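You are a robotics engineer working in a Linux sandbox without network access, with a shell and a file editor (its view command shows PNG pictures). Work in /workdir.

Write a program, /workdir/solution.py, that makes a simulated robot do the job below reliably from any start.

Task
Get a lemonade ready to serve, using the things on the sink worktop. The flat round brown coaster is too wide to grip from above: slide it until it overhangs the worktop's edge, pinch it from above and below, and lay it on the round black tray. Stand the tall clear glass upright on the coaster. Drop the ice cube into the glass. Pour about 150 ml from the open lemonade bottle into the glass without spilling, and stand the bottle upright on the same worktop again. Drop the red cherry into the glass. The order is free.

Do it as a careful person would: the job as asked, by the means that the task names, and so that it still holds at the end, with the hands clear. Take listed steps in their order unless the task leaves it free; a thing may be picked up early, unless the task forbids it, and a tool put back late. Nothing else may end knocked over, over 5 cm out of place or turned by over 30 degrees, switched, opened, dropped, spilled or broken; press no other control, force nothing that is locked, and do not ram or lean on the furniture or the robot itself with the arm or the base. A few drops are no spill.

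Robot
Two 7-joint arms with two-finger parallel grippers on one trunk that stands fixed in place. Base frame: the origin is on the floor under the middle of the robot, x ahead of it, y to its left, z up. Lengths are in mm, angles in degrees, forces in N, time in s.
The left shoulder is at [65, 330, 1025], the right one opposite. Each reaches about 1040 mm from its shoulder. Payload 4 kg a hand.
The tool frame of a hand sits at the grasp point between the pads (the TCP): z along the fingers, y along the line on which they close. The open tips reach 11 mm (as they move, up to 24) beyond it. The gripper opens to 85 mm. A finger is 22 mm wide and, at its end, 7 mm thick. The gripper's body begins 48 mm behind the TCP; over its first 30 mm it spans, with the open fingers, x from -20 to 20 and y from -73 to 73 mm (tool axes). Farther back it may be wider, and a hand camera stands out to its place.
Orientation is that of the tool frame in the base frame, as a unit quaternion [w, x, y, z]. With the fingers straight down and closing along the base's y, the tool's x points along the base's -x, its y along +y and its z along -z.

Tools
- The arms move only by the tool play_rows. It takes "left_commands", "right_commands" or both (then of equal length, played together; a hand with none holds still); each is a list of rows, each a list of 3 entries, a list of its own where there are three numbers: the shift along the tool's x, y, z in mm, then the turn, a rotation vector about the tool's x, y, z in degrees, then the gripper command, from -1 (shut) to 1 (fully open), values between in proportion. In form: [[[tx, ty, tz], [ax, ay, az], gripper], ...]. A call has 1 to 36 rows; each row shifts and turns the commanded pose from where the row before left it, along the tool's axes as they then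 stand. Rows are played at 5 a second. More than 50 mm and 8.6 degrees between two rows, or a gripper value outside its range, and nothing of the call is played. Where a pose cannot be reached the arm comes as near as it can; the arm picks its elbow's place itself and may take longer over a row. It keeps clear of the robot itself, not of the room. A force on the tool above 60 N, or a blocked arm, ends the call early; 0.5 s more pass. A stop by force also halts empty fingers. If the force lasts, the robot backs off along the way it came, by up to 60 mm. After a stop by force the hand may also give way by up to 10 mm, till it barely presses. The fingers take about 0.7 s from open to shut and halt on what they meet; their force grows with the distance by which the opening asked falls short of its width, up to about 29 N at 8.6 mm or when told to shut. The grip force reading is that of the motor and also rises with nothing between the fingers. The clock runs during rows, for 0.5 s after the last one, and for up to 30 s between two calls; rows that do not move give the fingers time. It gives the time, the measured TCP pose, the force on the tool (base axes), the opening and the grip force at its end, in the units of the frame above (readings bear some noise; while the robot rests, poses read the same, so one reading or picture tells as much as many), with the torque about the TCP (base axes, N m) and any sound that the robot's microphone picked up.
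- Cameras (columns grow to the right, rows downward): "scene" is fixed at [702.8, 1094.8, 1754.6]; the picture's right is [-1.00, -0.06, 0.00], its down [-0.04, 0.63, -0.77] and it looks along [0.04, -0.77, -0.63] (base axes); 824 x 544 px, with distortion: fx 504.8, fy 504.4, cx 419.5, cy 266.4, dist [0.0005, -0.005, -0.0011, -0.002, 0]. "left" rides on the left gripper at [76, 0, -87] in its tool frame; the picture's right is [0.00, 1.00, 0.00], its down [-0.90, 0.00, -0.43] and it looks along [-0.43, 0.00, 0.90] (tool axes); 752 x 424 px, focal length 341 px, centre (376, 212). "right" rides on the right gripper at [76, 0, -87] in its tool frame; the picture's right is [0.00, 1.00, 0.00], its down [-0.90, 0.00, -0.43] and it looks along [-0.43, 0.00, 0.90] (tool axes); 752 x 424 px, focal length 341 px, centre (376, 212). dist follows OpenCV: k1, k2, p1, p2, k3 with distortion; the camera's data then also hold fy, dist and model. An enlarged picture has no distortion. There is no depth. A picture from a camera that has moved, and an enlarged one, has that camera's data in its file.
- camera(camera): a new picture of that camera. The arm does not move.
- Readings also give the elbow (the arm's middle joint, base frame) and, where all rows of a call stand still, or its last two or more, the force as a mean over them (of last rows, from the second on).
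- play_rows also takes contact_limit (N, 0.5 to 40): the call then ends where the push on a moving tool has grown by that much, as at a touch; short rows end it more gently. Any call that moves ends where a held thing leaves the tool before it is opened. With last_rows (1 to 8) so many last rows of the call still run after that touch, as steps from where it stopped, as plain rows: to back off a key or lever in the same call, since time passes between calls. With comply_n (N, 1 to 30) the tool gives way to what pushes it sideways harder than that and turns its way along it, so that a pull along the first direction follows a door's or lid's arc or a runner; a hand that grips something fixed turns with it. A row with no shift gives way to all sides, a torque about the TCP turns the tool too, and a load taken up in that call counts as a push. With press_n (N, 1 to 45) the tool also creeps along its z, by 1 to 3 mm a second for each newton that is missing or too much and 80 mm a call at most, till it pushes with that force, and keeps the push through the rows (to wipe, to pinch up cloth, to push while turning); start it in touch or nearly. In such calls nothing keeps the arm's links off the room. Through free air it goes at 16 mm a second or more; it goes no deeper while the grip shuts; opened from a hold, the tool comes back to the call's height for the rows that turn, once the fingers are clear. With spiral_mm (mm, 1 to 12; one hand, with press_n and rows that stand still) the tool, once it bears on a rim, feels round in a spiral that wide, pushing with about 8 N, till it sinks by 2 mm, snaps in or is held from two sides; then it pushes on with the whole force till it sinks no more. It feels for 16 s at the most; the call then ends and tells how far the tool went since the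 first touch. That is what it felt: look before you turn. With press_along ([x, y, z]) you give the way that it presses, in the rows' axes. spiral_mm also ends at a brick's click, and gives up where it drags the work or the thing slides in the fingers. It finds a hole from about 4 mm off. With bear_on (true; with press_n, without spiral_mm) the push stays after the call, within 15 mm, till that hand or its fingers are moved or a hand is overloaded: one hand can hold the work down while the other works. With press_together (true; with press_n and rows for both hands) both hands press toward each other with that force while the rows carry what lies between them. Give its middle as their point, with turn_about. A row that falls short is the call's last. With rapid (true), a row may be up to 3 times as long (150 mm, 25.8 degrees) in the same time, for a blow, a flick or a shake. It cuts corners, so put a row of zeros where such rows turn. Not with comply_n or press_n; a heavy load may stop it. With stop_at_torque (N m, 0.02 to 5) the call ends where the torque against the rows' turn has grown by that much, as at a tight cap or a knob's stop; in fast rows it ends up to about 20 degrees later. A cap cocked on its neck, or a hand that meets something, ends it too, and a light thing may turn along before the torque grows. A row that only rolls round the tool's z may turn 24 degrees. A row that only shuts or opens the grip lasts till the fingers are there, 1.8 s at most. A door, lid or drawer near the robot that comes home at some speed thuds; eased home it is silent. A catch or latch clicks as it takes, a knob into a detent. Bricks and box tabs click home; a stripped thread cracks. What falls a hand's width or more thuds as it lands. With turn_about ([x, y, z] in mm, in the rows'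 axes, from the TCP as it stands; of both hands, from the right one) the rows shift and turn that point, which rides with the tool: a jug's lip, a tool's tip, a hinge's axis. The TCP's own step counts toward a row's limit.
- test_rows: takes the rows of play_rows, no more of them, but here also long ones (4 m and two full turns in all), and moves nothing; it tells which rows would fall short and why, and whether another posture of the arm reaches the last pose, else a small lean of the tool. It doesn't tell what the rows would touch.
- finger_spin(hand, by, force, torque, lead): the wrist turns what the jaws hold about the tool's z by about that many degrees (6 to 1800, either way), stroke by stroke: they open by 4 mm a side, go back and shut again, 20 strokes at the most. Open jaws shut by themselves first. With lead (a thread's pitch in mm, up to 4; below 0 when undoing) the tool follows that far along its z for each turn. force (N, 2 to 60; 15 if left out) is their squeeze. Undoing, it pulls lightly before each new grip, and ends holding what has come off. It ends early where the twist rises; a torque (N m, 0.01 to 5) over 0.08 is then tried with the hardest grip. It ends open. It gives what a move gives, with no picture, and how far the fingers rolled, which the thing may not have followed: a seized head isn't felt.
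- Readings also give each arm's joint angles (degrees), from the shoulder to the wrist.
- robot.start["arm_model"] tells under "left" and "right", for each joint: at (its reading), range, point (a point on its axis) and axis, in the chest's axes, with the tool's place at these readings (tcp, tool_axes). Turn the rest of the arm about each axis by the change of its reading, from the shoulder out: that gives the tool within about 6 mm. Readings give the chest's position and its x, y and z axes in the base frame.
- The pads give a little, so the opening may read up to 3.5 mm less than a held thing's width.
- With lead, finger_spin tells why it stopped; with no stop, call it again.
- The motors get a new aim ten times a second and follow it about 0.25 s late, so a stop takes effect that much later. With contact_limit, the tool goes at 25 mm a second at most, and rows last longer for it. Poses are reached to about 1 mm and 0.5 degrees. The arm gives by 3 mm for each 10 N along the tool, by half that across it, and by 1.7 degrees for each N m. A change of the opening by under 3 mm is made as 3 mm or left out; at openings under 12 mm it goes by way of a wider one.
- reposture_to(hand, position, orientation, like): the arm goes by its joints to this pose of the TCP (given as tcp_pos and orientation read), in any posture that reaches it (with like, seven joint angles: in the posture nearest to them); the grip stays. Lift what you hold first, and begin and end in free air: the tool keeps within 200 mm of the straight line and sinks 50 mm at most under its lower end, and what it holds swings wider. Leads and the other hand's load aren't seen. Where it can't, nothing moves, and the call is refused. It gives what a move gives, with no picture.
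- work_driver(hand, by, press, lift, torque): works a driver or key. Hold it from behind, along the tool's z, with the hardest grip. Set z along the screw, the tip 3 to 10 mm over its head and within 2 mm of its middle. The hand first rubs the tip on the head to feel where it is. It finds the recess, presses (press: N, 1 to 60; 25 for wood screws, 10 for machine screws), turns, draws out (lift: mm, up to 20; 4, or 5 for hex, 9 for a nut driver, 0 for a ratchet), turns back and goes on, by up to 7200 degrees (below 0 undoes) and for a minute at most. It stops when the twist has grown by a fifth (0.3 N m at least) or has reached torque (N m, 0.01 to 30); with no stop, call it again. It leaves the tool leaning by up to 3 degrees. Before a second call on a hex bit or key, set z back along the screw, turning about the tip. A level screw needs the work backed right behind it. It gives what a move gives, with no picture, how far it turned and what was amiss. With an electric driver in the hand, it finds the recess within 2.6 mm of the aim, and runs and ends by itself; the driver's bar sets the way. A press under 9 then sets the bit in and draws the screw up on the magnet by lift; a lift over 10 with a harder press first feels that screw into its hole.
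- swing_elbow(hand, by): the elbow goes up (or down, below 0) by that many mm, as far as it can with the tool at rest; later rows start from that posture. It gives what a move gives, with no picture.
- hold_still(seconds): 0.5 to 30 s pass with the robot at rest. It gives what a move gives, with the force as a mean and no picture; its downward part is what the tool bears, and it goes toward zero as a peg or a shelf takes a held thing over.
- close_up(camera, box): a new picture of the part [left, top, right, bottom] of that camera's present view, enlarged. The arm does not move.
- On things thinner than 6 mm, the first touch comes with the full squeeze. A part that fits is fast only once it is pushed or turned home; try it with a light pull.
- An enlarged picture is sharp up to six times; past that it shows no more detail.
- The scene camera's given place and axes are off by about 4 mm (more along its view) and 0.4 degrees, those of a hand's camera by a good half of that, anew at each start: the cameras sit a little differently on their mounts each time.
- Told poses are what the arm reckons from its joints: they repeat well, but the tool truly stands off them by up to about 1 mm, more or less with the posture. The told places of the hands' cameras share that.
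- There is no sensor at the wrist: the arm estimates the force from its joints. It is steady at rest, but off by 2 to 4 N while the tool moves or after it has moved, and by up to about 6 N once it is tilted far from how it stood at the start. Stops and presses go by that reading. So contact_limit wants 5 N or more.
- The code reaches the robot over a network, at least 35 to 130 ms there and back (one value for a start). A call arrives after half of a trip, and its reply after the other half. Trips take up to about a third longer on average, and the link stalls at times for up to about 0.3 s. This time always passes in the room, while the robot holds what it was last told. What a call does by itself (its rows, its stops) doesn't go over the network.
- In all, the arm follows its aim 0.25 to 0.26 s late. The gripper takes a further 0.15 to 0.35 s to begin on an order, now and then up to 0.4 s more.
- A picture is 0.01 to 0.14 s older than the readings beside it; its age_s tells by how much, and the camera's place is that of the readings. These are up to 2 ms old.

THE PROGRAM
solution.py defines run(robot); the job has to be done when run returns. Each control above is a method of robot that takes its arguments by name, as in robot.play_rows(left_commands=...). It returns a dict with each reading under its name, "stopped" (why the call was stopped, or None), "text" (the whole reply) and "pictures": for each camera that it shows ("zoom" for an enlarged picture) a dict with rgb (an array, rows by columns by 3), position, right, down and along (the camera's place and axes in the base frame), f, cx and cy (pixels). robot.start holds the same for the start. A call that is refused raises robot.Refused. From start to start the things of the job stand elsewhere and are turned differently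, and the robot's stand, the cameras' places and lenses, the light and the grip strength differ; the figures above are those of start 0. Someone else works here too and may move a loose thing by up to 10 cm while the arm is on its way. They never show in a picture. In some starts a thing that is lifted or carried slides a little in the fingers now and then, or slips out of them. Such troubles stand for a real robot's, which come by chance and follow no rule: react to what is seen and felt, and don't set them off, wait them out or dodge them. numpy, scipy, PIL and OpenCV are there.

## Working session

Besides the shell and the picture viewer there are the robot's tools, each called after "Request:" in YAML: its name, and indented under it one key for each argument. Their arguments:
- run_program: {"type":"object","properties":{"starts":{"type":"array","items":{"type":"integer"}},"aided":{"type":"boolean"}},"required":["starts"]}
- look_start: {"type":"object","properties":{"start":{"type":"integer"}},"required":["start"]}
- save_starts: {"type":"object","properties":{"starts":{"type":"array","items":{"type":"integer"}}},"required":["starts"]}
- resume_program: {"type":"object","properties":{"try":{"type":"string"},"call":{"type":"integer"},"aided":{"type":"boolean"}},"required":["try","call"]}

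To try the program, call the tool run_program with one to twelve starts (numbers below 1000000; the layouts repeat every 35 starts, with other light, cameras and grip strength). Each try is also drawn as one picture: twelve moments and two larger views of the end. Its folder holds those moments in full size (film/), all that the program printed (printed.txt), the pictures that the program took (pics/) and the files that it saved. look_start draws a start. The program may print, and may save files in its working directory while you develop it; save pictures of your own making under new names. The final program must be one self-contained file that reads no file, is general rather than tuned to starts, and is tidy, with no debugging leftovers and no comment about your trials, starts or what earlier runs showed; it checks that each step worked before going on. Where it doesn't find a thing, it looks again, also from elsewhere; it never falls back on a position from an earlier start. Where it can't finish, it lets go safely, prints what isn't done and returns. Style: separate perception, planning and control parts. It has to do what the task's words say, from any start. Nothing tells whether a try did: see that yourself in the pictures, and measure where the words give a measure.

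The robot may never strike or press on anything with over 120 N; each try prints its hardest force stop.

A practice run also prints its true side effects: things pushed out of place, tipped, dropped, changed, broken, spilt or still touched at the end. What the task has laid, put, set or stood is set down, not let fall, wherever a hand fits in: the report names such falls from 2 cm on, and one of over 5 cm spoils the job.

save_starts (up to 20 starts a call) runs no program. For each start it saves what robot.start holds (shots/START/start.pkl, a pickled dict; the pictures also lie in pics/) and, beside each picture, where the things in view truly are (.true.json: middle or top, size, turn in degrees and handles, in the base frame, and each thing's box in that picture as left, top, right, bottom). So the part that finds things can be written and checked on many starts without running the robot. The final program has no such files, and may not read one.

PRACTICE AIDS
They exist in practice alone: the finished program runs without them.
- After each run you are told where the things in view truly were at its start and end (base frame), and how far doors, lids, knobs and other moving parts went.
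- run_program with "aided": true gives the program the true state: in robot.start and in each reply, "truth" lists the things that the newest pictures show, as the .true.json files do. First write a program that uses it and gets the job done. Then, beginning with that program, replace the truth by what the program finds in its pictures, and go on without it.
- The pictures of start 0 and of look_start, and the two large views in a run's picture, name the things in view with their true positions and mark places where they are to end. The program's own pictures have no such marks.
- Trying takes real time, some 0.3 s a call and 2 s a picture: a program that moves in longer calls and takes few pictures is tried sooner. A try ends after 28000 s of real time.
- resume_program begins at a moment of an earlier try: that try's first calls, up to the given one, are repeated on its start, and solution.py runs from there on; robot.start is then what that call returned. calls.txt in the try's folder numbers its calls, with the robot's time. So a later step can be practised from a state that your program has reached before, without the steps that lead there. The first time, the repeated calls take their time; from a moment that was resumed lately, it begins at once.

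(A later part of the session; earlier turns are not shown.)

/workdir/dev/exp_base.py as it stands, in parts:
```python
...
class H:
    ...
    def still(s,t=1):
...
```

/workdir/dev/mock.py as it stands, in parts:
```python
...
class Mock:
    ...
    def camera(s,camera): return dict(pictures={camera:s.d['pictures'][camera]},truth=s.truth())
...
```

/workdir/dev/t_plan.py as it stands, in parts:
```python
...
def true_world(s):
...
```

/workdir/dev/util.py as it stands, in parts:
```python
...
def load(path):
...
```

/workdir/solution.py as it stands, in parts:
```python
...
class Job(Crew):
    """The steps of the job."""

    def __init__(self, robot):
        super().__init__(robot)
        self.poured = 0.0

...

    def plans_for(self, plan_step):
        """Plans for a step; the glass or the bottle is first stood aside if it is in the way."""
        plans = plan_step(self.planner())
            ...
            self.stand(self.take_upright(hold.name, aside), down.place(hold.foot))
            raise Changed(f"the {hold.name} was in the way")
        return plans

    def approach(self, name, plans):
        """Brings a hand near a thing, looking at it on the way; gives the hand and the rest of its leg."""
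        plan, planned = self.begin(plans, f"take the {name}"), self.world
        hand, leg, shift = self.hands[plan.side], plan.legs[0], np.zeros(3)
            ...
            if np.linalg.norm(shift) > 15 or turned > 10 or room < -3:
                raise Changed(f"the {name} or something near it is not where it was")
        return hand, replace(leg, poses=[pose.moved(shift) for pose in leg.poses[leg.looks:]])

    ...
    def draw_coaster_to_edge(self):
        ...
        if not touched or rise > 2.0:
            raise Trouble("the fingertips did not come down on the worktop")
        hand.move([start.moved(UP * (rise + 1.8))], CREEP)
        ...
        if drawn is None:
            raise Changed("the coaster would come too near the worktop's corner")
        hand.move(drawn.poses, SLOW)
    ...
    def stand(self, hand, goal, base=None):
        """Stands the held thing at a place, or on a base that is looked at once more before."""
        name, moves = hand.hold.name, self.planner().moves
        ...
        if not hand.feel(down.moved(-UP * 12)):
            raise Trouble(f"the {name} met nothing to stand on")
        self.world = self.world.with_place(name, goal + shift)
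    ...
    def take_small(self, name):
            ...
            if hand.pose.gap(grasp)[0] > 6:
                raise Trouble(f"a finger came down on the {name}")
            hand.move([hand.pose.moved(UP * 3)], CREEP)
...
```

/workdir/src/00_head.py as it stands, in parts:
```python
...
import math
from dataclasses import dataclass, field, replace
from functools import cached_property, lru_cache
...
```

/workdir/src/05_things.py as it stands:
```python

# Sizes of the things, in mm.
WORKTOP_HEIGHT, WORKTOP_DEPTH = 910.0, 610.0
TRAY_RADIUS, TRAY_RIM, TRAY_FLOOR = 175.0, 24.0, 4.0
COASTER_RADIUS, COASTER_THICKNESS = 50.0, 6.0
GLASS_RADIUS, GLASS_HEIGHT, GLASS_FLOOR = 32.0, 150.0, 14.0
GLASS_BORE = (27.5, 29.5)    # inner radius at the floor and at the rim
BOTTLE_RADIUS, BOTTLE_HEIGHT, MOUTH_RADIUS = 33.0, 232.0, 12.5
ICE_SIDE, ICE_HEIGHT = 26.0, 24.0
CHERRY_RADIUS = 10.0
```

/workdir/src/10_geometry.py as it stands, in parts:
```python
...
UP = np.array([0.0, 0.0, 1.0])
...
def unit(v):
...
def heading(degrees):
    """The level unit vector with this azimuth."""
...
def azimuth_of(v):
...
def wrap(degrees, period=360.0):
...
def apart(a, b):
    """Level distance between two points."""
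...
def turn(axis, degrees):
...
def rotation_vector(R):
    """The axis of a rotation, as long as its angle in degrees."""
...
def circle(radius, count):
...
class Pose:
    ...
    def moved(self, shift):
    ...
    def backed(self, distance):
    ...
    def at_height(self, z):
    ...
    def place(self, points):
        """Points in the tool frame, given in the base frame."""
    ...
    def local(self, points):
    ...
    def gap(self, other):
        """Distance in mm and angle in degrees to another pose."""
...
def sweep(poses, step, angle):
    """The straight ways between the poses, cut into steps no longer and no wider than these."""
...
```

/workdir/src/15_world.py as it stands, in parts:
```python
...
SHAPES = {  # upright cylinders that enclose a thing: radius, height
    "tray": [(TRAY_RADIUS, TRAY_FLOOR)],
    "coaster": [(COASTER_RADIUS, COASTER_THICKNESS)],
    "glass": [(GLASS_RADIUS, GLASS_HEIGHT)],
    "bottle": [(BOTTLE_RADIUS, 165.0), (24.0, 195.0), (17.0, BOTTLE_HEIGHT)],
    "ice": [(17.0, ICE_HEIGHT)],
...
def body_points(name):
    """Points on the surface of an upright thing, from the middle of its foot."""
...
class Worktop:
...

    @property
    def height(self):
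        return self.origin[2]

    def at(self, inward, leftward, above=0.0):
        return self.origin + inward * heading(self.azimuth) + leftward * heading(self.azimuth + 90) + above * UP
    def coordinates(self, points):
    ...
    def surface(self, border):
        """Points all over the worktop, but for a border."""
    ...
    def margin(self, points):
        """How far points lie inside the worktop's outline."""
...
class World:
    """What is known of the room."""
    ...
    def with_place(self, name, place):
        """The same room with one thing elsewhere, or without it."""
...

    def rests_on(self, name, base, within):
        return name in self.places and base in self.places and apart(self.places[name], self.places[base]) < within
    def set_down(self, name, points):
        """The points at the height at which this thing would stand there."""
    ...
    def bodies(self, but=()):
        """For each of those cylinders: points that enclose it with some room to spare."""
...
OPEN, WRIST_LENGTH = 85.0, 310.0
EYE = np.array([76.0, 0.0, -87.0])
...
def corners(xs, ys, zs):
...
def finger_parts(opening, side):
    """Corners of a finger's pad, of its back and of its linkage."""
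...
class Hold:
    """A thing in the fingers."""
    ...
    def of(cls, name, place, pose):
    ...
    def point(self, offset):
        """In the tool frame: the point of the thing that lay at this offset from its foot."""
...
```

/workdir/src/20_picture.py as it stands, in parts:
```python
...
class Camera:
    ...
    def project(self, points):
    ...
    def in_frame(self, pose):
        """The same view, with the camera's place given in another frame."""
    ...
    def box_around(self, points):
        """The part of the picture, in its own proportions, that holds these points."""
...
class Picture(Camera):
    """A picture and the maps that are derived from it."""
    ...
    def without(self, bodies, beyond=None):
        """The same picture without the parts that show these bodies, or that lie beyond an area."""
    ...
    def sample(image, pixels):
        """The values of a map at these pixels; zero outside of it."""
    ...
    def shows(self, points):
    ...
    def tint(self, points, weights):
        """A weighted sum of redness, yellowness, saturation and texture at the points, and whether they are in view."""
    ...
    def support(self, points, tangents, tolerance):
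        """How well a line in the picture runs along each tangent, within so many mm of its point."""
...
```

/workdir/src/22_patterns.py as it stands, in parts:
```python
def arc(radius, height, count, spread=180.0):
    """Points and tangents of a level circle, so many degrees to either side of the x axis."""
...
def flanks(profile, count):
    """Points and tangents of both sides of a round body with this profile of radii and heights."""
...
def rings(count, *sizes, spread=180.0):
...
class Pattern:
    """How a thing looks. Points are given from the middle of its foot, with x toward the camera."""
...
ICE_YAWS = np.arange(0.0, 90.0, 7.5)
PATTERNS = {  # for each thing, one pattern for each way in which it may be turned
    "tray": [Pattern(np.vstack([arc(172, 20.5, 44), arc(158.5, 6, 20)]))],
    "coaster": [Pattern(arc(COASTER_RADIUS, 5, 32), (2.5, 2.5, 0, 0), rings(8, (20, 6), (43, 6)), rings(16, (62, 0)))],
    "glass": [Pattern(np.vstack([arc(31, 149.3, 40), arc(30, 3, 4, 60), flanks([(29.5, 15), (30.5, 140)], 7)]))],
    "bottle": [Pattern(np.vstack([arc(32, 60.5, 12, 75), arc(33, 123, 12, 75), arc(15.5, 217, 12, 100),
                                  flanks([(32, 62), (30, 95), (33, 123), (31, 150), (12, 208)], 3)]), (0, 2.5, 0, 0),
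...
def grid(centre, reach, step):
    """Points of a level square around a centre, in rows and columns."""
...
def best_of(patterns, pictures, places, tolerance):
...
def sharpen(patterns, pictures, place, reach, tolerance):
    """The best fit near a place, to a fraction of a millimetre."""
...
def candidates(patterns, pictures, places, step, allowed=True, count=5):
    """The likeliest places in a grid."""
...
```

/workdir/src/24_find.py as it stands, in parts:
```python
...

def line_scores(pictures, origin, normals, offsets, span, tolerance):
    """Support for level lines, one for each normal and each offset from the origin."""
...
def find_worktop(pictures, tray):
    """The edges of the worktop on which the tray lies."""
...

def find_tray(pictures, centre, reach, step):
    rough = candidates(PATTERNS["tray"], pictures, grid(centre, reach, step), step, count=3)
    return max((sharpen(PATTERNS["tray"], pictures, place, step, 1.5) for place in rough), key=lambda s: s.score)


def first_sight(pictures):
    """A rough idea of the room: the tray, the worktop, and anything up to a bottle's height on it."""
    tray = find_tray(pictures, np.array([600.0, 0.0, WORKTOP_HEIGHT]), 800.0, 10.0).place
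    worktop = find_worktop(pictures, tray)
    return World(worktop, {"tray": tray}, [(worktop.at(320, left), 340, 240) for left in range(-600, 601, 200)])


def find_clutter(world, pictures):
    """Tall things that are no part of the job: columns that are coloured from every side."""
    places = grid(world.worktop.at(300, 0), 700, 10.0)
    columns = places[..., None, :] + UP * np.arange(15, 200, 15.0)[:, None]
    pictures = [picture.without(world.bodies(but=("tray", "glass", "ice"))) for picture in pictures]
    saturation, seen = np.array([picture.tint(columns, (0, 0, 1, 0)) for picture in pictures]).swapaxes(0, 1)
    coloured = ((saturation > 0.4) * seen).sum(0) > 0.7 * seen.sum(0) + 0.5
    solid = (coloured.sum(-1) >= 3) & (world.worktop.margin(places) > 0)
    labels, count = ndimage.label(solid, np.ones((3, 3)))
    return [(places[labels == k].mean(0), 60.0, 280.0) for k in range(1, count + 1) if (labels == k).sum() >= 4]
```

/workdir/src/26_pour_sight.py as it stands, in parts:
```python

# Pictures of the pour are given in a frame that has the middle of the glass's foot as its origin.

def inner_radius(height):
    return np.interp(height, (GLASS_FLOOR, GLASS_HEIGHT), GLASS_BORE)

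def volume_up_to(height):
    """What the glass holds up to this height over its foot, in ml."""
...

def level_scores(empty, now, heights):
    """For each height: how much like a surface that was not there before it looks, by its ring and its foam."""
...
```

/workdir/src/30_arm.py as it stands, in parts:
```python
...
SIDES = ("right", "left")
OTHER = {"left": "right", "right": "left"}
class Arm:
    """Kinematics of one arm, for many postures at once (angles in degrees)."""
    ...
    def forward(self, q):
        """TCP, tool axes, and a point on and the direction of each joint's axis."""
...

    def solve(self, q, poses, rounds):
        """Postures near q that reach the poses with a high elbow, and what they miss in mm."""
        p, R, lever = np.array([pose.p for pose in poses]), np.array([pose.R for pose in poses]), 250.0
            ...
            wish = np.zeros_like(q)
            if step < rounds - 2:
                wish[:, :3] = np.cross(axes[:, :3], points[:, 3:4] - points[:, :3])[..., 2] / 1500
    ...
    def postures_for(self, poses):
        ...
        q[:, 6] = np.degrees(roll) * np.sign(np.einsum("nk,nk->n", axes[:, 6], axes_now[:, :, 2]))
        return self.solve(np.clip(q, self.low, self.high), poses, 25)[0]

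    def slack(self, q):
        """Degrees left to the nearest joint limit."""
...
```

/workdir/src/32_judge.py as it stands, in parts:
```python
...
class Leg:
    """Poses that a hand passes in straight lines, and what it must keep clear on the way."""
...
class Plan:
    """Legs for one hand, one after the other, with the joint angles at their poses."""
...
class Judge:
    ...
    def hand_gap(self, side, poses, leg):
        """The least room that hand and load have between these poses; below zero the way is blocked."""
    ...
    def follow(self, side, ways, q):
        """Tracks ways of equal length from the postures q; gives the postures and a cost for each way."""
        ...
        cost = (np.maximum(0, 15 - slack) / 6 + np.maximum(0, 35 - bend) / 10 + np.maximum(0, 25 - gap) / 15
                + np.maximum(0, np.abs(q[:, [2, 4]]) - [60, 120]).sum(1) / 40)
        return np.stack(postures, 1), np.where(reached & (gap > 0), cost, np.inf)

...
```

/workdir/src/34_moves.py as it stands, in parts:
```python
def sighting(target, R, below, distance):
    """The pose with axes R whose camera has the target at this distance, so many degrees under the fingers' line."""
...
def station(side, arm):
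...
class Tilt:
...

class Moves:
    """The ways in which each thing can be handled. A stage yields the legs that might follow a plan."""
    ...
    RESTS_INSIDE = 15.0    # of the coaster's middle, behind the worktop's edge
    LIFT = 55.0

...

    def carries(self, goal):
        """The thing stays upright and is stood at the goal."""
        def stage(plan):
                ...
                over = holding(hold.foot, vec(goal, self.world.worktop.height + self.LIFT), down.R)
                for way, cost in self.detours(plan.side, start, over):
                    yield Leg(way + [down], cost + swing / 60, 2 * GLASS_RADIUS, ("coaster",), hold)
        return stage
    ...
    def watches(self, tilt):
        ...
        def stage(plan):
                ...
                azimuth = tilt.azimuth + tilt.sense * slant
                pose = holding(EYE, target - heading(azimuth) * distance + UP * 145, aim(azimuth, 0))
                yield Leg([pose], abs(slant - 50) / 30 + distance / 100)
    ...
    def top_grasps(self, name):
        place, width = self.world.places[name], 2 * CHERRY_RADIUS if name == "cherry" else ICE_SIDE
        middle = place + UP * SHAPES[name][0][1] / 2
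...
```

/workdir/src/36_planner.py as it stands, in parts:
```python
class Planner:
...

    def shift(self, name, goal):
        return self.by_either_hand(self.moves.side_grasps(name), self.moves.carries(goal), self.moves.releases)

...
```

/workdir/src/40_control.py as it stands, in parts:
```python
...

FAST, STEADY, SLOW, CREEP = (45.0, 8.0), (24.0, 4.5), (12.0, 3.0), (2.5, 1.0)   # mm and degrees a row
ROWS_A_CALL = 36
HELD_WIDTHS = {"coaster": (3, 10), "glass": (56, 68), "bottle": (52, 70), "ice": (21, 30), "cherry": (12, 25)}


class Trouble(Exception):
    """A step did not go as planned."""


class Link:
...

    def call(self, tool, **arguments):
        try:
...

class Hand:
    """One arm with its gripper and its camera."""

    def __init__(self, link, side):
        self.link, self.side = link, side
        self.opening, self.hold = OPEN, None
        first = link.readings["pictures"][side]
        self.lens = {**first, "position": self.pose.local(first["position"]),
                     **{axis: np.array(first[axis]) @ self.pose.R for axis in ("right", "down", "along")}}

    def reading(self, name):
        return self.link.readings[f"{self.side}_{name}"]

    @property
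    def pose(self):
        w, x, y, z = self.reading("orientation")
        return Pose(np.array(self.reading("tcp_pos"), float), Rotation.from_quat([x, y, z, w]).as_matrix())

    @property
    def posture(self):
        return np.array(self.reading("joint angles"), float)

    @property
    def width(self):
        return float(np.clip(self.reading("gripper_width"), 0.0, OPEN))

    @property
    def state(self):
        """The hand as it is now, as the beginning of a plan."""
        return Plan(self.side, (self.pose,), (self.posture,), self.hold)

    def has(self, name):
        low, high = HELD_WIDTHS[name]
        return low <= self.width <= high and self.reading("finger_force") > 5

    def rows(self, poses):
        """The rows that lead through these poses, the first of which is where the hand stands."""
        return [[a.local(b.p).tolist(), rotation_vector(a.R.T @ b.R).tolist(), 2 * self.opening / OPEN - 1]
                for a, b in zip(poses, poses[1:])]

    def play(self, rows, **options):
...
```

```bash
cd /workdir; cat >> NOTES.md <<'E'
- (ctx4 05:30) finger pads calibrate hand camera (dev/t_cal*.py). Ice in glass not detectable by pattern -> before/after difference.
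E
python3 - <<'E'
import re
def sub(f,a,b,n=1):
    s=open(f).read(); assert s.count(a)>=1,(f,a); open(f,'w').write(s.replace(a,b) if n==0 else s.replace(a,b,n))
# --- IK
sub('src/30_arm.py','''    def solve(self, q, poses, rounds):
        """Postures near q that reach the poses with a high elbow, and what they miss in mm."""''','''    def solve(self, q, poses, rounds, raise_elbow=False):
        """Postures near q that reach the poses, and what they miss in mm."""''')
sub('src/30_arm.py','if step < rounds - 2:','if raise_elbow and step < rounds - 2:')
sub('src/30_arm.py','poses, 25)[0]','poses, 25, raise_elbow=True)[0]')
sub('src/30_arm.py','''    def slack(self, q):''','''    def elbow_height(self, q):
        return self.forward(q)[2][:, 3, 2] - self.shoulder[2]

    def slack(self, q):''')
sub('src/32_judge.py','''                + np.maximum(0, np.abs(q[:, [2, 4]]) - [60, 120]).sum(1) / 40)''','''                + np.maximum(0, np.abs(q[:, [2, 4]]) - [60, 120]).sum(1) / 40
                + np.maximum(0, 150 - arm.elbow_height(q)) / 100)''')
# --- moves
sub('src/34_moves.py','LIFT = 55.0','LIFT = 48.0')
sub('src/34_moves.py','''    def carries(self, goal):
        """The thing stays upright and is stood at the goal."""''','''    def carries(self, goal, short=0.0):
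        """The thing stays upright and is stood at the goal; it halts so far short of it for a look."""''')
sub('src/34_moves.py','''                for way, cost in self.detours(plan.side, start, over):
                    yield Leg(way + [down], cost + swing / 60, 2 * GLASS_RADIUS, ("coaster",), hold)''','''                for way, cost in self.detours(plan.side, start, over.moved(-heading(azimuth) * short)):
                    yield Leg(way + [over, down], cost + swing / 60, WIDTHS[hold.name], ("coaster",), hold)''')
sub('src/34_moves.py','''    LIFT = 48.0''','''    LIFT, PEEK = 48.0, 120.0''')
sub('src/34_moves.py','''target - heading(azimuth) * distance + UP * 145''','''target - heading(azimuth) * distance + UP * 195''')
sub('src/34_moves.py','''self.world.places[name], 2 * CHERRY_RADIUS if name == "cherry" else ICE_SIDE''','''self.world.places[name], WIDTHS[name]''')
sub('src/36_planner.py','''    def shift(self, name, goal):
        return self.by_either_hand(self.moves.side_grasps(name), self.moves.carries(goal), self.moves.releases)''','''    def shift(self, name, goal, short=0.0):
        return self.by_either_hand(self.moves.side_grasps(name), self.moves.carries(goal, short), self.moves.releases)''')
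sub('src/05_things.py','''CHERRY_RADIUS = 10.0
''','''CHERRY_RADIUS = 10.0
WIDTHS = {"coaster": COASTER_THICKNESS, "glass": 2 * GLASS_RADIUS, "bottle": 2 * BOTTLE_RADIUS, "ice": ICE_SIDE,
          "cherry": 2 * CHERRY_RADIUS}
SERVING = 150.0    # ml
''')
sub('src/15_world.py','''    def rests_on(self, name, base, within):''','''    def with_move(self, name, place):
        """The same room with one thing elsewhere, and with it whatever it bears."""
        old, reach = self.places[name], SHAPES[name][0][0]
        return replace(self, places={key: at + place - old if at[2] > old[2] and apart(at, old) < reach else at
                                     for key, at in self.places.items()}).with_place(name, place)

    def rests_on(self, name, base, within):''')

s=open('src/24_find.py').read()
head=s[:s.index('def line_scores')]
s=s.replace(head,'''

SEEN = {"tray": 0.4, "coaster": 0.55, "glass": 0.48, "bottle": 0.43, "ice": 0.38, "cherry": 0.5, "cap": 0.45}
STAYS = 1.4         # how much more a sighting counts at the place where the thing was before
MOVED_BY = 130.0    # how far from its last place a thing is looked for at first


def find_eye(picture):
    """Where a hand's camera truly sits, from the open finger pads in a picture given in the tool frame."""
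    rear, front = -26.7, 7.1
    edges = (((11, 43.8, rear), (11, 43.8, front), 8), ((11, 49, rear), (11, 49, front), 6),
             ((-10.6, 42.4, rear), (-10.6, 42.4, front), 8), ((11, 43, front), (11, 48, front), 4),
             ((-10.6, 43, rear), (-10.6, 45.4, rear), 2), ((11, 45, rear), (11, 48, rear), 3))
    lines = np.array([[a + (b - a) * (k + 0.5) / count, unit(b - a)] for *ends, count in edges for side in (1, -1)
                      for a, b in [np.array(ends) * [1, side, 1]] for k in range(count)])
    eye = EYE
    for step, tolerance in ((2.0, 1.0), (0.7, 0.5), (0.25, 0.25)):
        eyes = eye + step * corners(*[range(-4, 5)] * 3)
        scores = picture.support(lines[:, 0] + (picture.position - eyes)[:, None], lines[:, 1], tolerance).mean(1)
        eye = eyes[scores.argmax()]
    return eye if scores.max() > 0.65 else EYE


def sightings(world, name, pictures, centre, reach):
    """Places on the worktop, within reach of a centre, at which a thing seems to be."""
    if name == "ice":
        known, worktop = world.bodies(but=("tray", "ice")), world.worktop.surface(8)
        pictures = [picture.without(known, worktop) for picture in pictures]
    places = world.set_down(name, grid(centre, reach, 6.0))
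    rough = candidates(PATTERNS[name], pictures, places, 6.0, world.worktop.margin(places) > -10)
    return [sharpen(PATTERNS[name], pictures, place, 6.0, 1.5) for place in rough]


def noted(world, name, sighting):
    if name == "ice":
        world = replace(world, ice_yaw=ICE_YAWS[sighting.variant])
    return (world.with_move if name in world.places else world.with_place)(name, sighting.place)


def find_near(world, name, pictures):
    """The sighting of a thing near its last place, or None."""
    last = world.places[name]
    found = [replace(s, score=s.score * (STAYS if apart(s.place, last) < 15 else 1.0))
             for s in sightings(world, name, pictures, last, MOVED_BY)]
    return max((s for s in found if s.score >= SEEN[name]), key=lambda s: s.score, default=None)


def notice_moves(world, pictures, but):
    """The room, with the large things that are plainly seen elsewhere than before at their new places."""
    for name in ("tray", "glass", "bottle"):
        if name in world.places and name not in but and pictures[0].shows(world.places[name] + UP * 20):
            found = find_near(world, name, pictures)
            if found and found.score > SEEN[name] + 0.1 and apart(found.place, world.places[name]) > 25:
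                world = noted(world, name, found)
    return world


def find_things(world, names, pictures):
    """The room, with those of these things that are seen anywhere on the worktop."""
    for name in names:
        world = world.with_place(name, None)
        found = max(sightings(world, name, pictures, world.worktop.at(300, 0), 700.0), key=lambda s: s.score)
        if found.score >= SEEN[name]:
            world = noted(world, name, found)
    return world


''')
s=s[:s.index('def find_tray')]+'''def find_tray(pictures, centre, reach, step):
    rough = candidates(PATTERNS["tray"], pictures, grid(centre, reach, step), step, count=3)
    return max((sharpen(PATTERNS["tray"], pictures, place, step, 1.5) for place in rough), key=lambda s: s.score)


def find_room(pictures):
    """The worktop and the tray on it, or None."""
    rough = find_tray(pictures, np.array([600.0, 0.0, WORKTOP_HEIGHT]), 800.0, 10.0)
    heights = [find_tray(pictures, rough.place + UP * rise, 30.0, 6.0) for rise in range(-24, 25, 8)]
    tray = max(heights, key=lambda s: s.score - abs(s.place[2] - WORKTOP_HEIGHT) / 100)
    return World(find_worktop(pictures, tray.place), {"tray": tray.place}) if tray.score > SEEN["tray"] / 2 else None


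def unexplored(world):
    """The room, as if anything up to a bottle's height stood all over the worktop."""
    return replace(world, clutter=[(world.worktop.at(320, left), 340, 240) for left in range(-600, 601, 200)])


def find_clutter(world, pictures):
    """Tall things that are no part of the job: columns that are coloured from every side."""
    places = grid(world.worktop.at(300, 0), 700, 10.0)
    places = places[world.worktop.margin(places) > 0]
    columns = places[:, None] + UP * np.arange(15, 200, 15.0)[:, None]
    world = replace(world, clutter=[])
    while len(world.clutter) < 6:
        views = [picture.without(world.bodies(but=("tray", "glass", "ice"))) for picture in pictures]
        saturation, seen = np.array([view.tint(columns, (0, 0, 1, 0)) for view in views]).swapaxes(0, 1)
        votes = ((saturation > 0.4) * seen).sum(0)
        solid = np.where(votes > 0.7 * seen.sum(0) + 1.5, votes, 0.0)
        strength = solid.sum(1) * ((solid > 0).sum(1) >= 3)
        part = (strength > 0) & (np.linalg.norm(places - places[strength.argmax()], axis=1) < 55)
        if part.sum() < 4:
            break
        world.clutter.append((np.average(places[part], 0, strength[part]), 60.0, 280.0))
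    return world


def find_all(pictures):
    """The worktop and what is seen on it, or None. The ice comes last: it is the hardest to tell from the rest."""
    world = find_room(pictures)
    if world is None:
        return None
    world = find_clutter(find_things(world, ("bottle", "coaster", "cherry", "cap", "glass"), pictures), pictures)
    return find_things(world, ("ice",), pictures)


def novelty(before, after, glass):
    """How much the glass's floor differs between two pictures from the same place, against their grain."""
    patch = grid(glass + UP * (GLASS_FLOOR + 12), 24, 0.6)
    inside = (np.linalg.norm((patch - glass)[..., :2], axis=-1) < 22) & (before.shows(patch) * after.shows(patch) > 0.5)

    def detail(picture, points):
        logs = picture.sample(picture.logs, picture.project(points))
        return logs - cv2.GaussianBlur(logs, (0, 0), 8)

    if inside.mean() < 0.2:
        return 0.0
    new = detail(after, patch)
    change = np.min([cv2.GaussianBlur(((new - detail(before, patch + shift)) ** 2).mean(2), (0, 0), 2)
                     for shift in grid(np.zeros(3), 1.5, 0.5).reshape(-1, 3)], 0)[inside]
    return float(np.sqrt(np.percentile(change, 97) / np.percentile(change, 25)))
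'''
open('src/24_find.py','w').write(s)

s=open('src/26_pour_sight.py').read()
s=s.replace('''

# Pictures of the pour are given in a frame that has the middle of the glass's foot as its origin.
''','''
''')
s=s[:s.index('def level_scores')]+'''class Gauge:
    """Reads the level in the glass from the pictures of a camera that stands still."""

    def __init__(self, empty, glass):
        self.frame = Pose(glass, np.eye(3))
        self.empty, self.level = empty.in_frame(self.frame), GLASS_FLOOR

    def scores(self, picture, heights):
        """For each height: how much like a new surface it looks, by its outline and by the foam on it."""
        now, empty = picture.in_frame(self.frame), self.empty
        facing, near = turn(UP, azimuth_of(now.position)).T, arc(1.0, 0.0, 14, 55)
        outward, tangents = (np.vstack([near, -near]) @ facing).swapaxes(0, 1)

        def around(share):
            return (share * inner_radius(heights))[:, None, None] * outward + heights[:, None, None] * UP

        def brighter(share):
            after, before = (view.sample(view.logs[..., 2], view.project(around(share))) for view in (now, empty))
            return (after - before).mean(1)

        outline = now.support(around(0.98), tangents, 1.0) - np.maximum(0.0, empty.support(around(0.98), tangents, 1.0))
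        return outline.mean(1), np.tanh(brighter(0.75) + brighter(0.35) - 2 * brighter(1.25))

    def read(self, picture):
        """The level over the glass's foot, which cannot have sunk much; None if no surface is seen."""
        heights = np.arange(max(GLASS_FLOOR + 2, self.level - 8), GLASS_HEIGHT - 8, 0.5)
        outline, foam = self.scores(picture, heights)
        scores = outline + 0.5 * foam
        if scores.max() < 0.35:
            return None
        self.level = float(heights[scores.argmax()])
        return self.level


NECK = Pattern(np.vstack([arc(15.5, 217, 20), arc(MOUTH_RADIUS - 1, BOTTLE_HEIGHT, 12),
                          flanks([(28, 162), (13, 205)], 5)]),
               (0, 4.0, 0, 0), rings(12, (14.5, 217)), rings(12, (21, 217), (8, 200)))


def find_neck(picture, pose, hold, sideways):
    """How far the held bottle's neck is off its place: along the bottle, and up to so far along the fingers."""
    bottle = picture.in_frame(Pose(pose.place(hold.foot), pose.R @ hold.upright.T))
    shifts = np.array([along * UP + across * heading(hold.azimuth) for along in np.arange(-36.0, 37.0)
                       for across in np.arange(-sideways, sideways + 1.0)])
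    return best_of([NECK], [bottle], shifts, 1.5)
'''
open('src/26_pour_sight.py','w').write(s)

sub('src/34_moves.py','''class Moves:''','''class Dosing:
    """Decides how the bottle is tipped, from the amounts that are seen in the glass."""

    LEAD = 1.0                          # s for which the stream runs on after the last picture
    YIELD, WEIR = 25.0, 1.8             # ml that a degree frees; ml/s that flow at one degree over the brim

    def __init__(self, clock, amount):
        self.record = [(clock, amount)]

    def note(self, clock, amount):
        self.record.append((clock, amount))

    @property
    def missing(self):
        return SERVING - self.record[-1][1]

    @property
    def flow(self):
        now, amount = self.record[-1]
        then, before = max((entry for entry in self.record if entry[0] < now - 0.9), default=self.record[0])
        return max(0.0, amount - before) / max(0.9, now - then)

    def is_enough(self):
        return self.missing < self.LEAD * self.flow + 2

    def step(self):
        """Degrees by which to tip on, for a flow that dwindles as the glass fills."""
        wanted = float(np.clip(self.missing / 4, 5.0, 16.0))
        surplus = math.sqrt(self.flow / self.WEIR) - math.sqrt(wanted / self.WEIR)
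        return float(np.clip(1.3 * wanted / self.YIELD - 0.6 * surplus, -2.0, 2.0))


class Moves:''')

# --- control
s=open('src/40_control.py').read()
a=s.index('FAST, STEADY');b=s.index('class Trouble')
s=s[:a]+'''FAST, STEADY, SLOW, CREEP = (45.0, 8.0), (24.0, 4.5), (12.0, 3.0), (2.5, 1.0)   # mm and degrees a row
ROWS_A_CALL = 36
GRIPS = {  # the opening asked, and the widths that the thing may then have; a full squeeze would crush the cherry
    "coaster": (0.0, 3, 10), "glass": (0.0, 56, 68), "bottle": (0.0, 52, 70), "ice": (0.0, 21, 30),
    "cherry": (17.5, 14, 23)}


'''+s[b:]
a=s.index('class Hand:')
s=s[:a]+'''class Hand:
    """One arm with its gripper and its camera."""

    def __init__(self, link, side):
        self.link, self.side = link, side
        self.opening, self.hold = OPEN, None
        self.goal, self.settles_at = None, -1.0
        self.lens = Picture(link.readings["pictures"][side]).in_frame(self.measured)
        self.eye = find_eye(self.lens)

    def reading(self, name):
        return self.link.readings[f"{self.side}_{name}"]

    @property
    def measured(self):
        w, x, y, z = self.reading("orientation")
        return Pose(np.array(self.reading("tcp_pos"), float), Rotation.from_quat([x, y, z, w]).as_matrix())

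    @property
    def pose(self):
        """Where the hand comes to rest: the readings show that only a while after a move."""
        return self.goal if self.link.clock < self.settles_at else self.measured

    @property
    def posture(self):
        return np.array(self.reading("joint angles"), float)

    @property
    def width(self):
        return float(np.clip(self.reading("gripper_width"), 0.0, OPEN))

    @property
    def state(self):
        """The hand as it is now, as the beginning of a plan."""
        return Plan(self.side, (self.pose,), (self.posture,), self.hold)

    def has(self, name):
        _, low, high = GRIPS[name]
        return low <= self.width <= high and self.reading("finger_force") > 2

    def rows(self, poses):
        """The rows that lead through these poses, the first of which is where the hand stands."""
        return [[a.local(b.p).tolist(), rotation_vector(a.R.T @ b.R).tolist(), 2 * self.opening / OPEN - 1]
                for a, b in zip(poses, poses[1:])]

    def play(self, poses, **options):
        """Plays a row for each step between the poses; gives the reason if the hand was stopped."""
        for begin in range(0, len(poses) - 1, ROWS_A_CALL):
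            part, self.settles_at = poses[begin:begin + ROWS_A_CALL + 1], -1.0
            stopped = self.link.call("play_rows", **{f"{self.side}_commands": self.rows(part)}, **options)["stopped"]
            if stopped or (self.hold and not self.has(self.hold.name)):
                return stopped or "its load is gone"
            distance, angle = self.measured.gap(part[-1])
            if distance > 10 or angle > 4:
                return f"it fell short by {distance:.0f} mm and {angle:.0f} degrees"
            self.goal, self.settles_at = part[-1], self.link.clock + 0.8
        return None

    def can_follow(self, poses):
        reply = self.link.call("test_rows", **{f"{self.side}_commands": self.rows([self.pose, *poses])})
        return "fall short" not in reply["text"]

    def move(self, poses, pace=FAST):
        """Goes through the poses in straight lines, and makes sure of the arrival and of the load."""
        passed = [self.pose]
        for pose in poses:
            if max(passed[-1].gap(pose)) > 0.7:
                passed += sweep([passed[-1], pose], *pace)
        stopped = self.play(passed[1:])
        if stopped:
            raise Trouble(f"the {self.side} hand was stopped: {stopped}")

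    def feel(self, pose, force=7.0):
        """Creeps toward a pose until something is touched; tells whether something was."""
        touched = self.play(sweep([self.pose, pose], *CREEP), contact_limit=force)
        if self.hold and not self.has(self.hold.name):
            raise Trouble(f"the {self.hold.name} has left the {self.side} hand")
        return bool(touched)

    def swing(self, pose, posture):
        x, y, z, w = Rotation.from_matrix(pose.R).as_quat().tolist()
        self.settles_at = -1.0
        stopped = self.link.call("reposture_to", hand=self.side, position=pose.p.tolist(),
                                 orientation=[w, x, y, z], like=posture.tolist())["stopped"]
        if stopped:
            raise Trouble(f"the {self.side} arm was stopped: {stopped}")

    def open_to(self, opening):
        self.opening, self.hold = float(min(opening, OPEN)), None
        self.play([self.pose] * 2)

    def take(self, hold):
        """Shuts the fingers and makes sure that the thing is between them."""
        wide = self.opening
        self.open_to(GRIPS[hold.name][0])
        if not self.has(hold.name):
            width = self.width
            self.open_to(wide)
            raise Trouble(f"the fingers shut to {width:.0f} mm and did not hold the {hold.name}")
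        self.hold = hold

    def picture(self, around=None):
        """The camera's whole view, or the part of it around some points, enlarged."""
        if around is None:
            data = self.link.call("camera", camera=self.side)["pictures"][self.side]
        else:
            box = self.lens.box_around(self.pose.local(around))
            data = self.link.call("close_up", camera=self.side, box=box)["pictures"]["zoom"]
        pose, fingers = self.measured, [finger_parts(self.width, side) for side in (1, -1)]
        hidden = [np.vstack(pair) for parts in fingers for pair in zip(parts, parts[1:3])]
        hidden += [np.vstack([parts[2], parts[2] - UP * 25]) for parts in fingers]
        return Picture({**data, "position": pose.place(self.eye)}, [pose.place(part) for part in hidden])
'''
s=s.replace('''    def call(self, tool, **arguments):''','''    @property
    def clock(self):
        return self.readings["clock"]

    def call(self, tool, **arguments):''')
open('src/40_control.py','w').write(s)
E
cat > src/50_job.py <<'E'


# ======================================================================
# The job
# ======================================================================

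class Changed(Trouble):
    """Something is not where the plan had it, so that a new plan is needed."""


class Lost(Trouble):
    """A thing is not seen where it was looked for."""

    def __init__(self, name):
        super().__init__(f"the {name} is not in sight")
        self.name = name


class Crew:
    """Both hands, with what they know of the room: moves them about and keeps that knowledge fresh."""

    def __init__(self, robot):
        start = robot.start
        self.link = Link(robot)
        self.hands = {side: Hand(self.link, side) for side in SIDES}
        self.arms = {side: Arm(start["arm_model"][side], start["chest position"], start["chest axes"])
                     for side in SIDES}
        self.stations = {side: station(side, self.arms[side]) for side in SIDES}
        self.world = None

    def holder(self, name):
        return next((hand for hand in self.hands.values() if hand.hold and hand.hold.name == name), None)

    def planner(self, **bystanders):
        """A planner that takes an idle arm to be at its station, unless postures are given for it."""
        return Planner(self.arms, self.world,
                       {side: bystanders.get(side, [hand.posture] if hand.hold else self.stations[side].postures)
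                        for side, hand in self.hands.items()})

    def present_planner(self):
        return self.planner(**{side: [hand.posture] for side, hand in self.hands.items()})

    def onward(self, hand, *stages):
        """The best plan that goes on from where the hand is, and that the robot can follow."""
        for plan in self.present_planner().onward(hand.state, *stages)[:6]:
            if hand.can_follow(plan.poses[1:]):
                return plan
        raise Trouble(f"the {hand.side} hand has no way to go on")

    # ---- moving a free hand ----

    def travel(self, plan):
        """Brings a hand to the plan's first pose."""
        hand, planner = self.hands[plan.side], self.present_planner()
        hand.move(planner.escape(hand.state, hand.width), STEADY)
        hand.opening = plan.legs[0].opening
        way = planner.direct_way(hand.state, plan)
        if way is None or not hand.can_follow([*way, *plan.poses[1:]]):
            found = planner.way_with_swing(hand.state, plan)
            if found is None:
                raise Trouble(f"the {hand.side} hand has no free way")
            up, down = found
            hand.move(up.poses[1:])
            hand.swing(down.poses[0], down.postures[0])
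            way = down.poses[1:]
        hand.move(way)

    def stand_by(self, side):
        hand, plan = self.hands[side], self.stations[side]
        if not hand.hold and hand.pose.gap(plan.poses[0])[0] > 20:
            self.travel(plan)

    def begin(self, plans, what):
        """Brings a hand to the beginning of the first plan that the robot can follow."""
        distinct = list({id(plan.legs[0]): plan for plan in reversed(plans)}.values())
        for plan in sorted(distinct, key=lambda plan: plan.cost)[:3]:
            self.stand_by(OTHER[plan.side])
            self.travel(plan)
            if self.hands[plan.side].can_follow(plan.poses):
                return plan
        raise Trouble(f"no way was found to {what}")
E
cat > src/52_look.py <<'E'

    # ---- looking ----

    SURVEYS = (  # inward and leftward of the point looked at, slant toward the middle, elevation, distance
        [(inward, 380 * side, slant * -side, elevation, distance) for side in (1, -1) for
         inward, slant, elevation, distance in ((230, -30, 49, 540), (400, 0, 33, 620), (230, 0, 49, 540),
                                                (230, 30, 49, 540))],
        [(inward, leftward, slant, 45, 480) for leftward in (-480, -200, 200, 480)
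         for inward, slant in ((130, -25), (400, 25))])

    def view(self, target, slant, elevation, distance):
        """Brings the camera of a free hand to see a target; gives that hand, or None if it cannot get there."""
        planner = self.planner()
        stage = planner.moves.views(target, self.world.worktop.azimuth + slant, elevation, distance)
        try:
            plans = planner.by_either_hand(stage, sides=[side for side in SIDES if not self.hands[side].hold])
            return self.hands[self.begin(plans, "look there").side]
        except Trouble:
            return None

    def tour(self, views):
        """Pictures of the worktop from these views."""
        pictures = []
        for inward, leftward, *sight in views:
            target = self.world.worktop.at(inward, leftward)
            hand = self.view(target, *sight)
            if hand:
                pictures += [hand.picture(), hand.picture(target + circle(240, 12) + UP * 50)]
        return pictures

    def glance(self):
        """A first idea of the room, from all three cameras as they stand."""
        scene = Picture(self.link.call("camera", camera="scene")["pictures"]["scene"])
        return find_room([scene] + [hand.picture() for hand in self.hands.values()])

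    def survey(self):
        """Finds the worktop and everything on it, from more sides while something is missing."""
        found, pictures = self.glance() or self.glance(), []
        if found is None:
            raise Lost("tray")
        for views in self.SURVEYS:
            self.world = unexplored(found)
            pictures += self.tour(views)
            found = find_all(pictures) or found
            if all(name in found.places for name in WIDTHS):
                break
        self.world = found

    def look_for(self, name, hand):
        """Finds a thing again near its last place, and notices what else was moved; gives the enlarged picture."""
        around = self.world.places[name] + body_points(name) * [1.6, 1.6, 1.15]
        pictures = [hand.picture(), hand.picture(around)]
        held = [other.hold.name for other in self.hands.values() if other.hold]
        self.world = notice_moves(self.world, pictures, but=(name, *held))
        found = find_near(self.world, name, pictures)
        if found is None:
            raise Lost(name)
        self.world = noted(self.world, name, found)
        return pictures[1]

    def relocate(self, name):
        """Looks for a lost thing from other sides, and then all over the worktop; tells whether it was found."""
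        for slant in (0, -45, 45) if name in self.world.places else ():
            hand = self.view(self.world.places[name] + UP * SHAPES[name][0][1] / 2, slant, 48, 400)
            with suppress(Lost):
                if hand and self.look_for(name, hand):
                    return True
        known, pictures = self.world, []
        for views in self.SURVEYS:
            self.world = unexplored(known)
            pictures += self.tour(views)
            self.world = find_things(known, (name,), pictures)
            if name in self.world.places:
                return True
        if name == "tray":
            self.world = known
        return False
E
cat > src/54_steps.py <<'E'


class Job(Crew):
    """The steps of the job."""

    def __init__(self, robot):
        super().__init__(robot)
        self.poured, self.gauge = 0.0, None

    def place_of(self, name):
        if name not in self.world.places:
            raise Lost(name)
        return self.world.places[name]

    def plans_for(self, plan_step):
        """Plans for a step; the glass or the bottle is first stood aside if it is in the way."""
        plans = plan_step(self.planner())
        aside = [] if plans else self.planner().make_room(plan_step)
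        if aside:
            hold, down = aside[0].hold, aside[0].legs[1].poses[-1]
            self.stand(self.take_upright(hold.name, aside), down.place(hold.foot))
            raise Changed(f"the {hold.name} was in the way")
        return plans

    def approach(self, name, plans):
        """Brings a hand near a thing, looking at it on the way; gives the hand and the rest of its leg."""
        plan, planned = self.begin(plans, f"take the {name}"), self.world
        hand, leg, shift = self.hands[plan.side], plan.legs[0], np.zeros(3)
        for pose in leg.poses[:leg.looks]:
            hand.move([pose.moved(shift)], STEADY)
            self.look_for(name, hand)
            shift = self.world.places[name] - planned.places[name]
            turned = abs(wrap(self.world.ice_yaw - planned.ice_yaw, 90)) if name == "ice" else 0.0
            room = self.present_planner().judge.hand_gap(hand.side, [p.moved(shift) for p in leg.poses], leg)
            if np.linalg.norm(shift) > 15 or turned > 10 or room < -3:
                raise Changed(f"the {name} or something near it is not where it was")
        return hand, replace(leg, poses=[pose.moved(shift) for pose in leg.poses[leg.looks:]])

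    def shift_of(self, name, hand):
        """Looks at the place to which a hand is bringing something; gives how far off the plan it is."""
        planned = self.world.places[name]
        picture = self.look_for(name, hand)
        if apart(planned, self.world.places[name]) > 15:
            raise Changed(f"the {name} is not where it was")
        return self.world.places[name] - planned, picture

    # ---- the coaster ----

    def draw_coaster_to_edge(self):
        hand, leg = self.approach("coaster", self.plans_for(Planner.push))
        *down, start = leg.poses
        hand.move(down + [start.moved(UP * 10)], SLOW)
        touched = hand.feel(start.moved(-UP * 12), 6.0)
        rise = hand.pose.p[2] - start.p[2]
        if not touched or rise > 3.0:
            raise Trouble("the fingertips did not come down on the worktop")
        hand.move([start.moved(UP * (rise + 1.8))], CREEP)
        moves = self.planner().moves
        drawn = next(moves.draws(replace(hand.state, hold=leg.takes)), None)
        if drawn is None:
            raise Changed("the coaster would come too near the worktop's corner")
        hand.move(drawn.poses, SLOW)
        self.world = self.world.with_place("coaster", self.world.set_down("coaster", hand.pose.place(leg.takes.foot)))
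        hand.move(next(moves.leaves(replace(hand.state, hold=leg.takes))).poses, STEADY)
        self.look_for("coaster", hand)

    def pinch_coaster(self):
        plans = self.planner().pinch()
        if not plans:
            self.draw_coaster_to_edge()
            plans = self.planner().pinch()
        hand, leg = self.approach("coaster", plans)
        before, pinch = leg.poses
        hand.move([before, pinch.backed(16)], STEADY)
        if hand.feel(pinch):
            hand.move([hand.pose.backed(8)], SLOW)
        hand.take(Hold.of("coaster", self.world.places["coaster"], hand.pose))
        return hand

    def lay_coaster(self):
        hand = self.holder("coaster") or self.pinch_coaster()
        self.stand_by(OTHER[hand.side])
        moves = self.planner().moves
        carry, lowering = self.onward(hand, moves.lays, moves.lowerings).legs
        hand.move(carry.poses[:-1], STEADY)
        self.shift_of("tray", hand)
        hand.move(carry.poses[-1:], SLOW)
        self.world = self.world.with_place("coaster", self.world.places["tray"] + UP * TRAY_FLOOR)
        hand.open_to(lowering.opening)
        hand.move(lowering.poses[:-1], (5.0, 1.0))
        hand.move(lowering.poses[-1:], STEADY)
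        self.look_for("coaster", hand)

    # ---- glass and bottle ----

    def take_upright(self, name, plans):
        hand, leg = self.approach(name, plans)
        hand.move(leg.poses, SLOW)
        hand.take(leg.takes)
        return hand

    def stand(self, hand, goal, base=None):
        """Stands the held thing at a place, or on a base that is looked at once more before."""
        self.stand_by(OTHER[hand.side])
        name, moves = hand.hold.name, self.planner().moves
        carry, release = self.onward(hand, moves.carries(goal, moves.PEEK if base else 0.0), moves.releases).legs
        *way, over, down = carry.poses
        hand.move(way, STEADY)
        shift = self.shift_of(base, hand)[0] if base else np.zeros(3)
        hand.move([over.moved(shift), down.moved(shift + UP * 28)], STEADY)
        if not hand.feel(down.moved(shift - UP * 15)):
            raise Trouble(f"the {name} met nothing to stand on")
        self.world = self.world.with_place(name, goal + shift)
        hand.open_to(OPEN)
        hand.move([pose.moved(hand.pose.p - down.p) for pose in release.poses], STEADY)
        self.look_for(name, hand)

    def stand_glass(self):
        goal = self.world.places["coaster"] + UP * COASTER_THICKNESS
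        hand = self.holder("glass") or self.take_upright(
            "glass", self.plans_for(lambda planner: planner.shift("glass", goal, Moves.PEEK)))
        self.stand(hand, self.world.places["coaster"] + UP * COASTER_THICKNESS, "coaster")

    # ---- ice and cherry ----

    def take_small(self, name):
        hand, leg = self.approach(name, self.plans_for(lambda planner: planner.drop(name)))
        above, grasp = leg.poses
        hand.move([above], STEADY)
        if hand.feel(grasp):
            if hand.pose.gap(grasp)[0] > 6:
                raise Trouble(f"a finger came down on the {name}")
            hand.move([hand.pose.moved(UP * 3)], CREEP)
        hand.take(leg.takes)
        return hand

    def drop(self, name):
        hand = self.holder(name) or self.take_small(name)
        self.stand_by(OTHER[hand.side])
        *way, over = self.onward(hand, self.planner().moves.drops).legs[0].poses
        hand.move(way, STEADY)
        shift, before = self.shift_of("glass", hand)
        hand.move([over.moved(shift)], SLOW)
        hand.open_to(hand.width + 18)
        hand.move(way[-1:], STEADY)
        after, glass = self.look_for("glass", hand), self.world.places["glass"]
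        self.world = self.world.with_place(name, glass + UP * GLASS_FLOOR)
        if novelty(before, after, glass) < 3.0:
            self.make_sure_of_drop(name)

    def make_sure_of_drop(self, name):
        """A thing that was let go over the glass but is not seen in it is there only if it is nowhere else."""
        inside = self.world.places[name]
        if not self.relocate(name):
            self.world = self.world.with_place(name, inside)
E
cat > src/56_pour.py <<'E'

    # ---- the lemonade ----

    def post_watcher(self, plan):
        """Brings the other hand to where it sees the pour that is planned."""
        planner = self.planner(**{plan.side: plan.postures})
        plans = planner.by_either_hand(planner.moves.watches(plan.legs[-1].tilt), sides=[OTHER[plan.side]])
        return self.hands[self.begin(plans, "watch the glass").side]

    def pour(self):
        hand = self.holder("bottle") or self.take_upright("bottle", self.plans_for(Planner.pour))
        planner, glass = self.planner(), self.world.places["glass"]
        plans = planner.onward(hand.state, planner.moves.pour_starts, planner.moves.pours)
        if not plans:
            raise Trouble("the bottle cannot be tipped over the glass")
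        watcher = self.post_watcher(plans[0])
        seen = glass + self.shift_of("glass", watcher)[0]
        self.world = self.world.with_move("glass", (2 * glass + seen) / 3)
        moves = self.planner().moves
        carry, _ = self.onward(hand, moves.pour_starts, moves.pours).legs
        hand.move(carry.poses, STEADY)
        displaced = sum(volume for name, volume in DISPLACES.items() if self.lies(name, "glass", GLASS_RADIUS))
        pouring = Pouring(hand, watcher, carry.tilt, seen, displaced)
        try:
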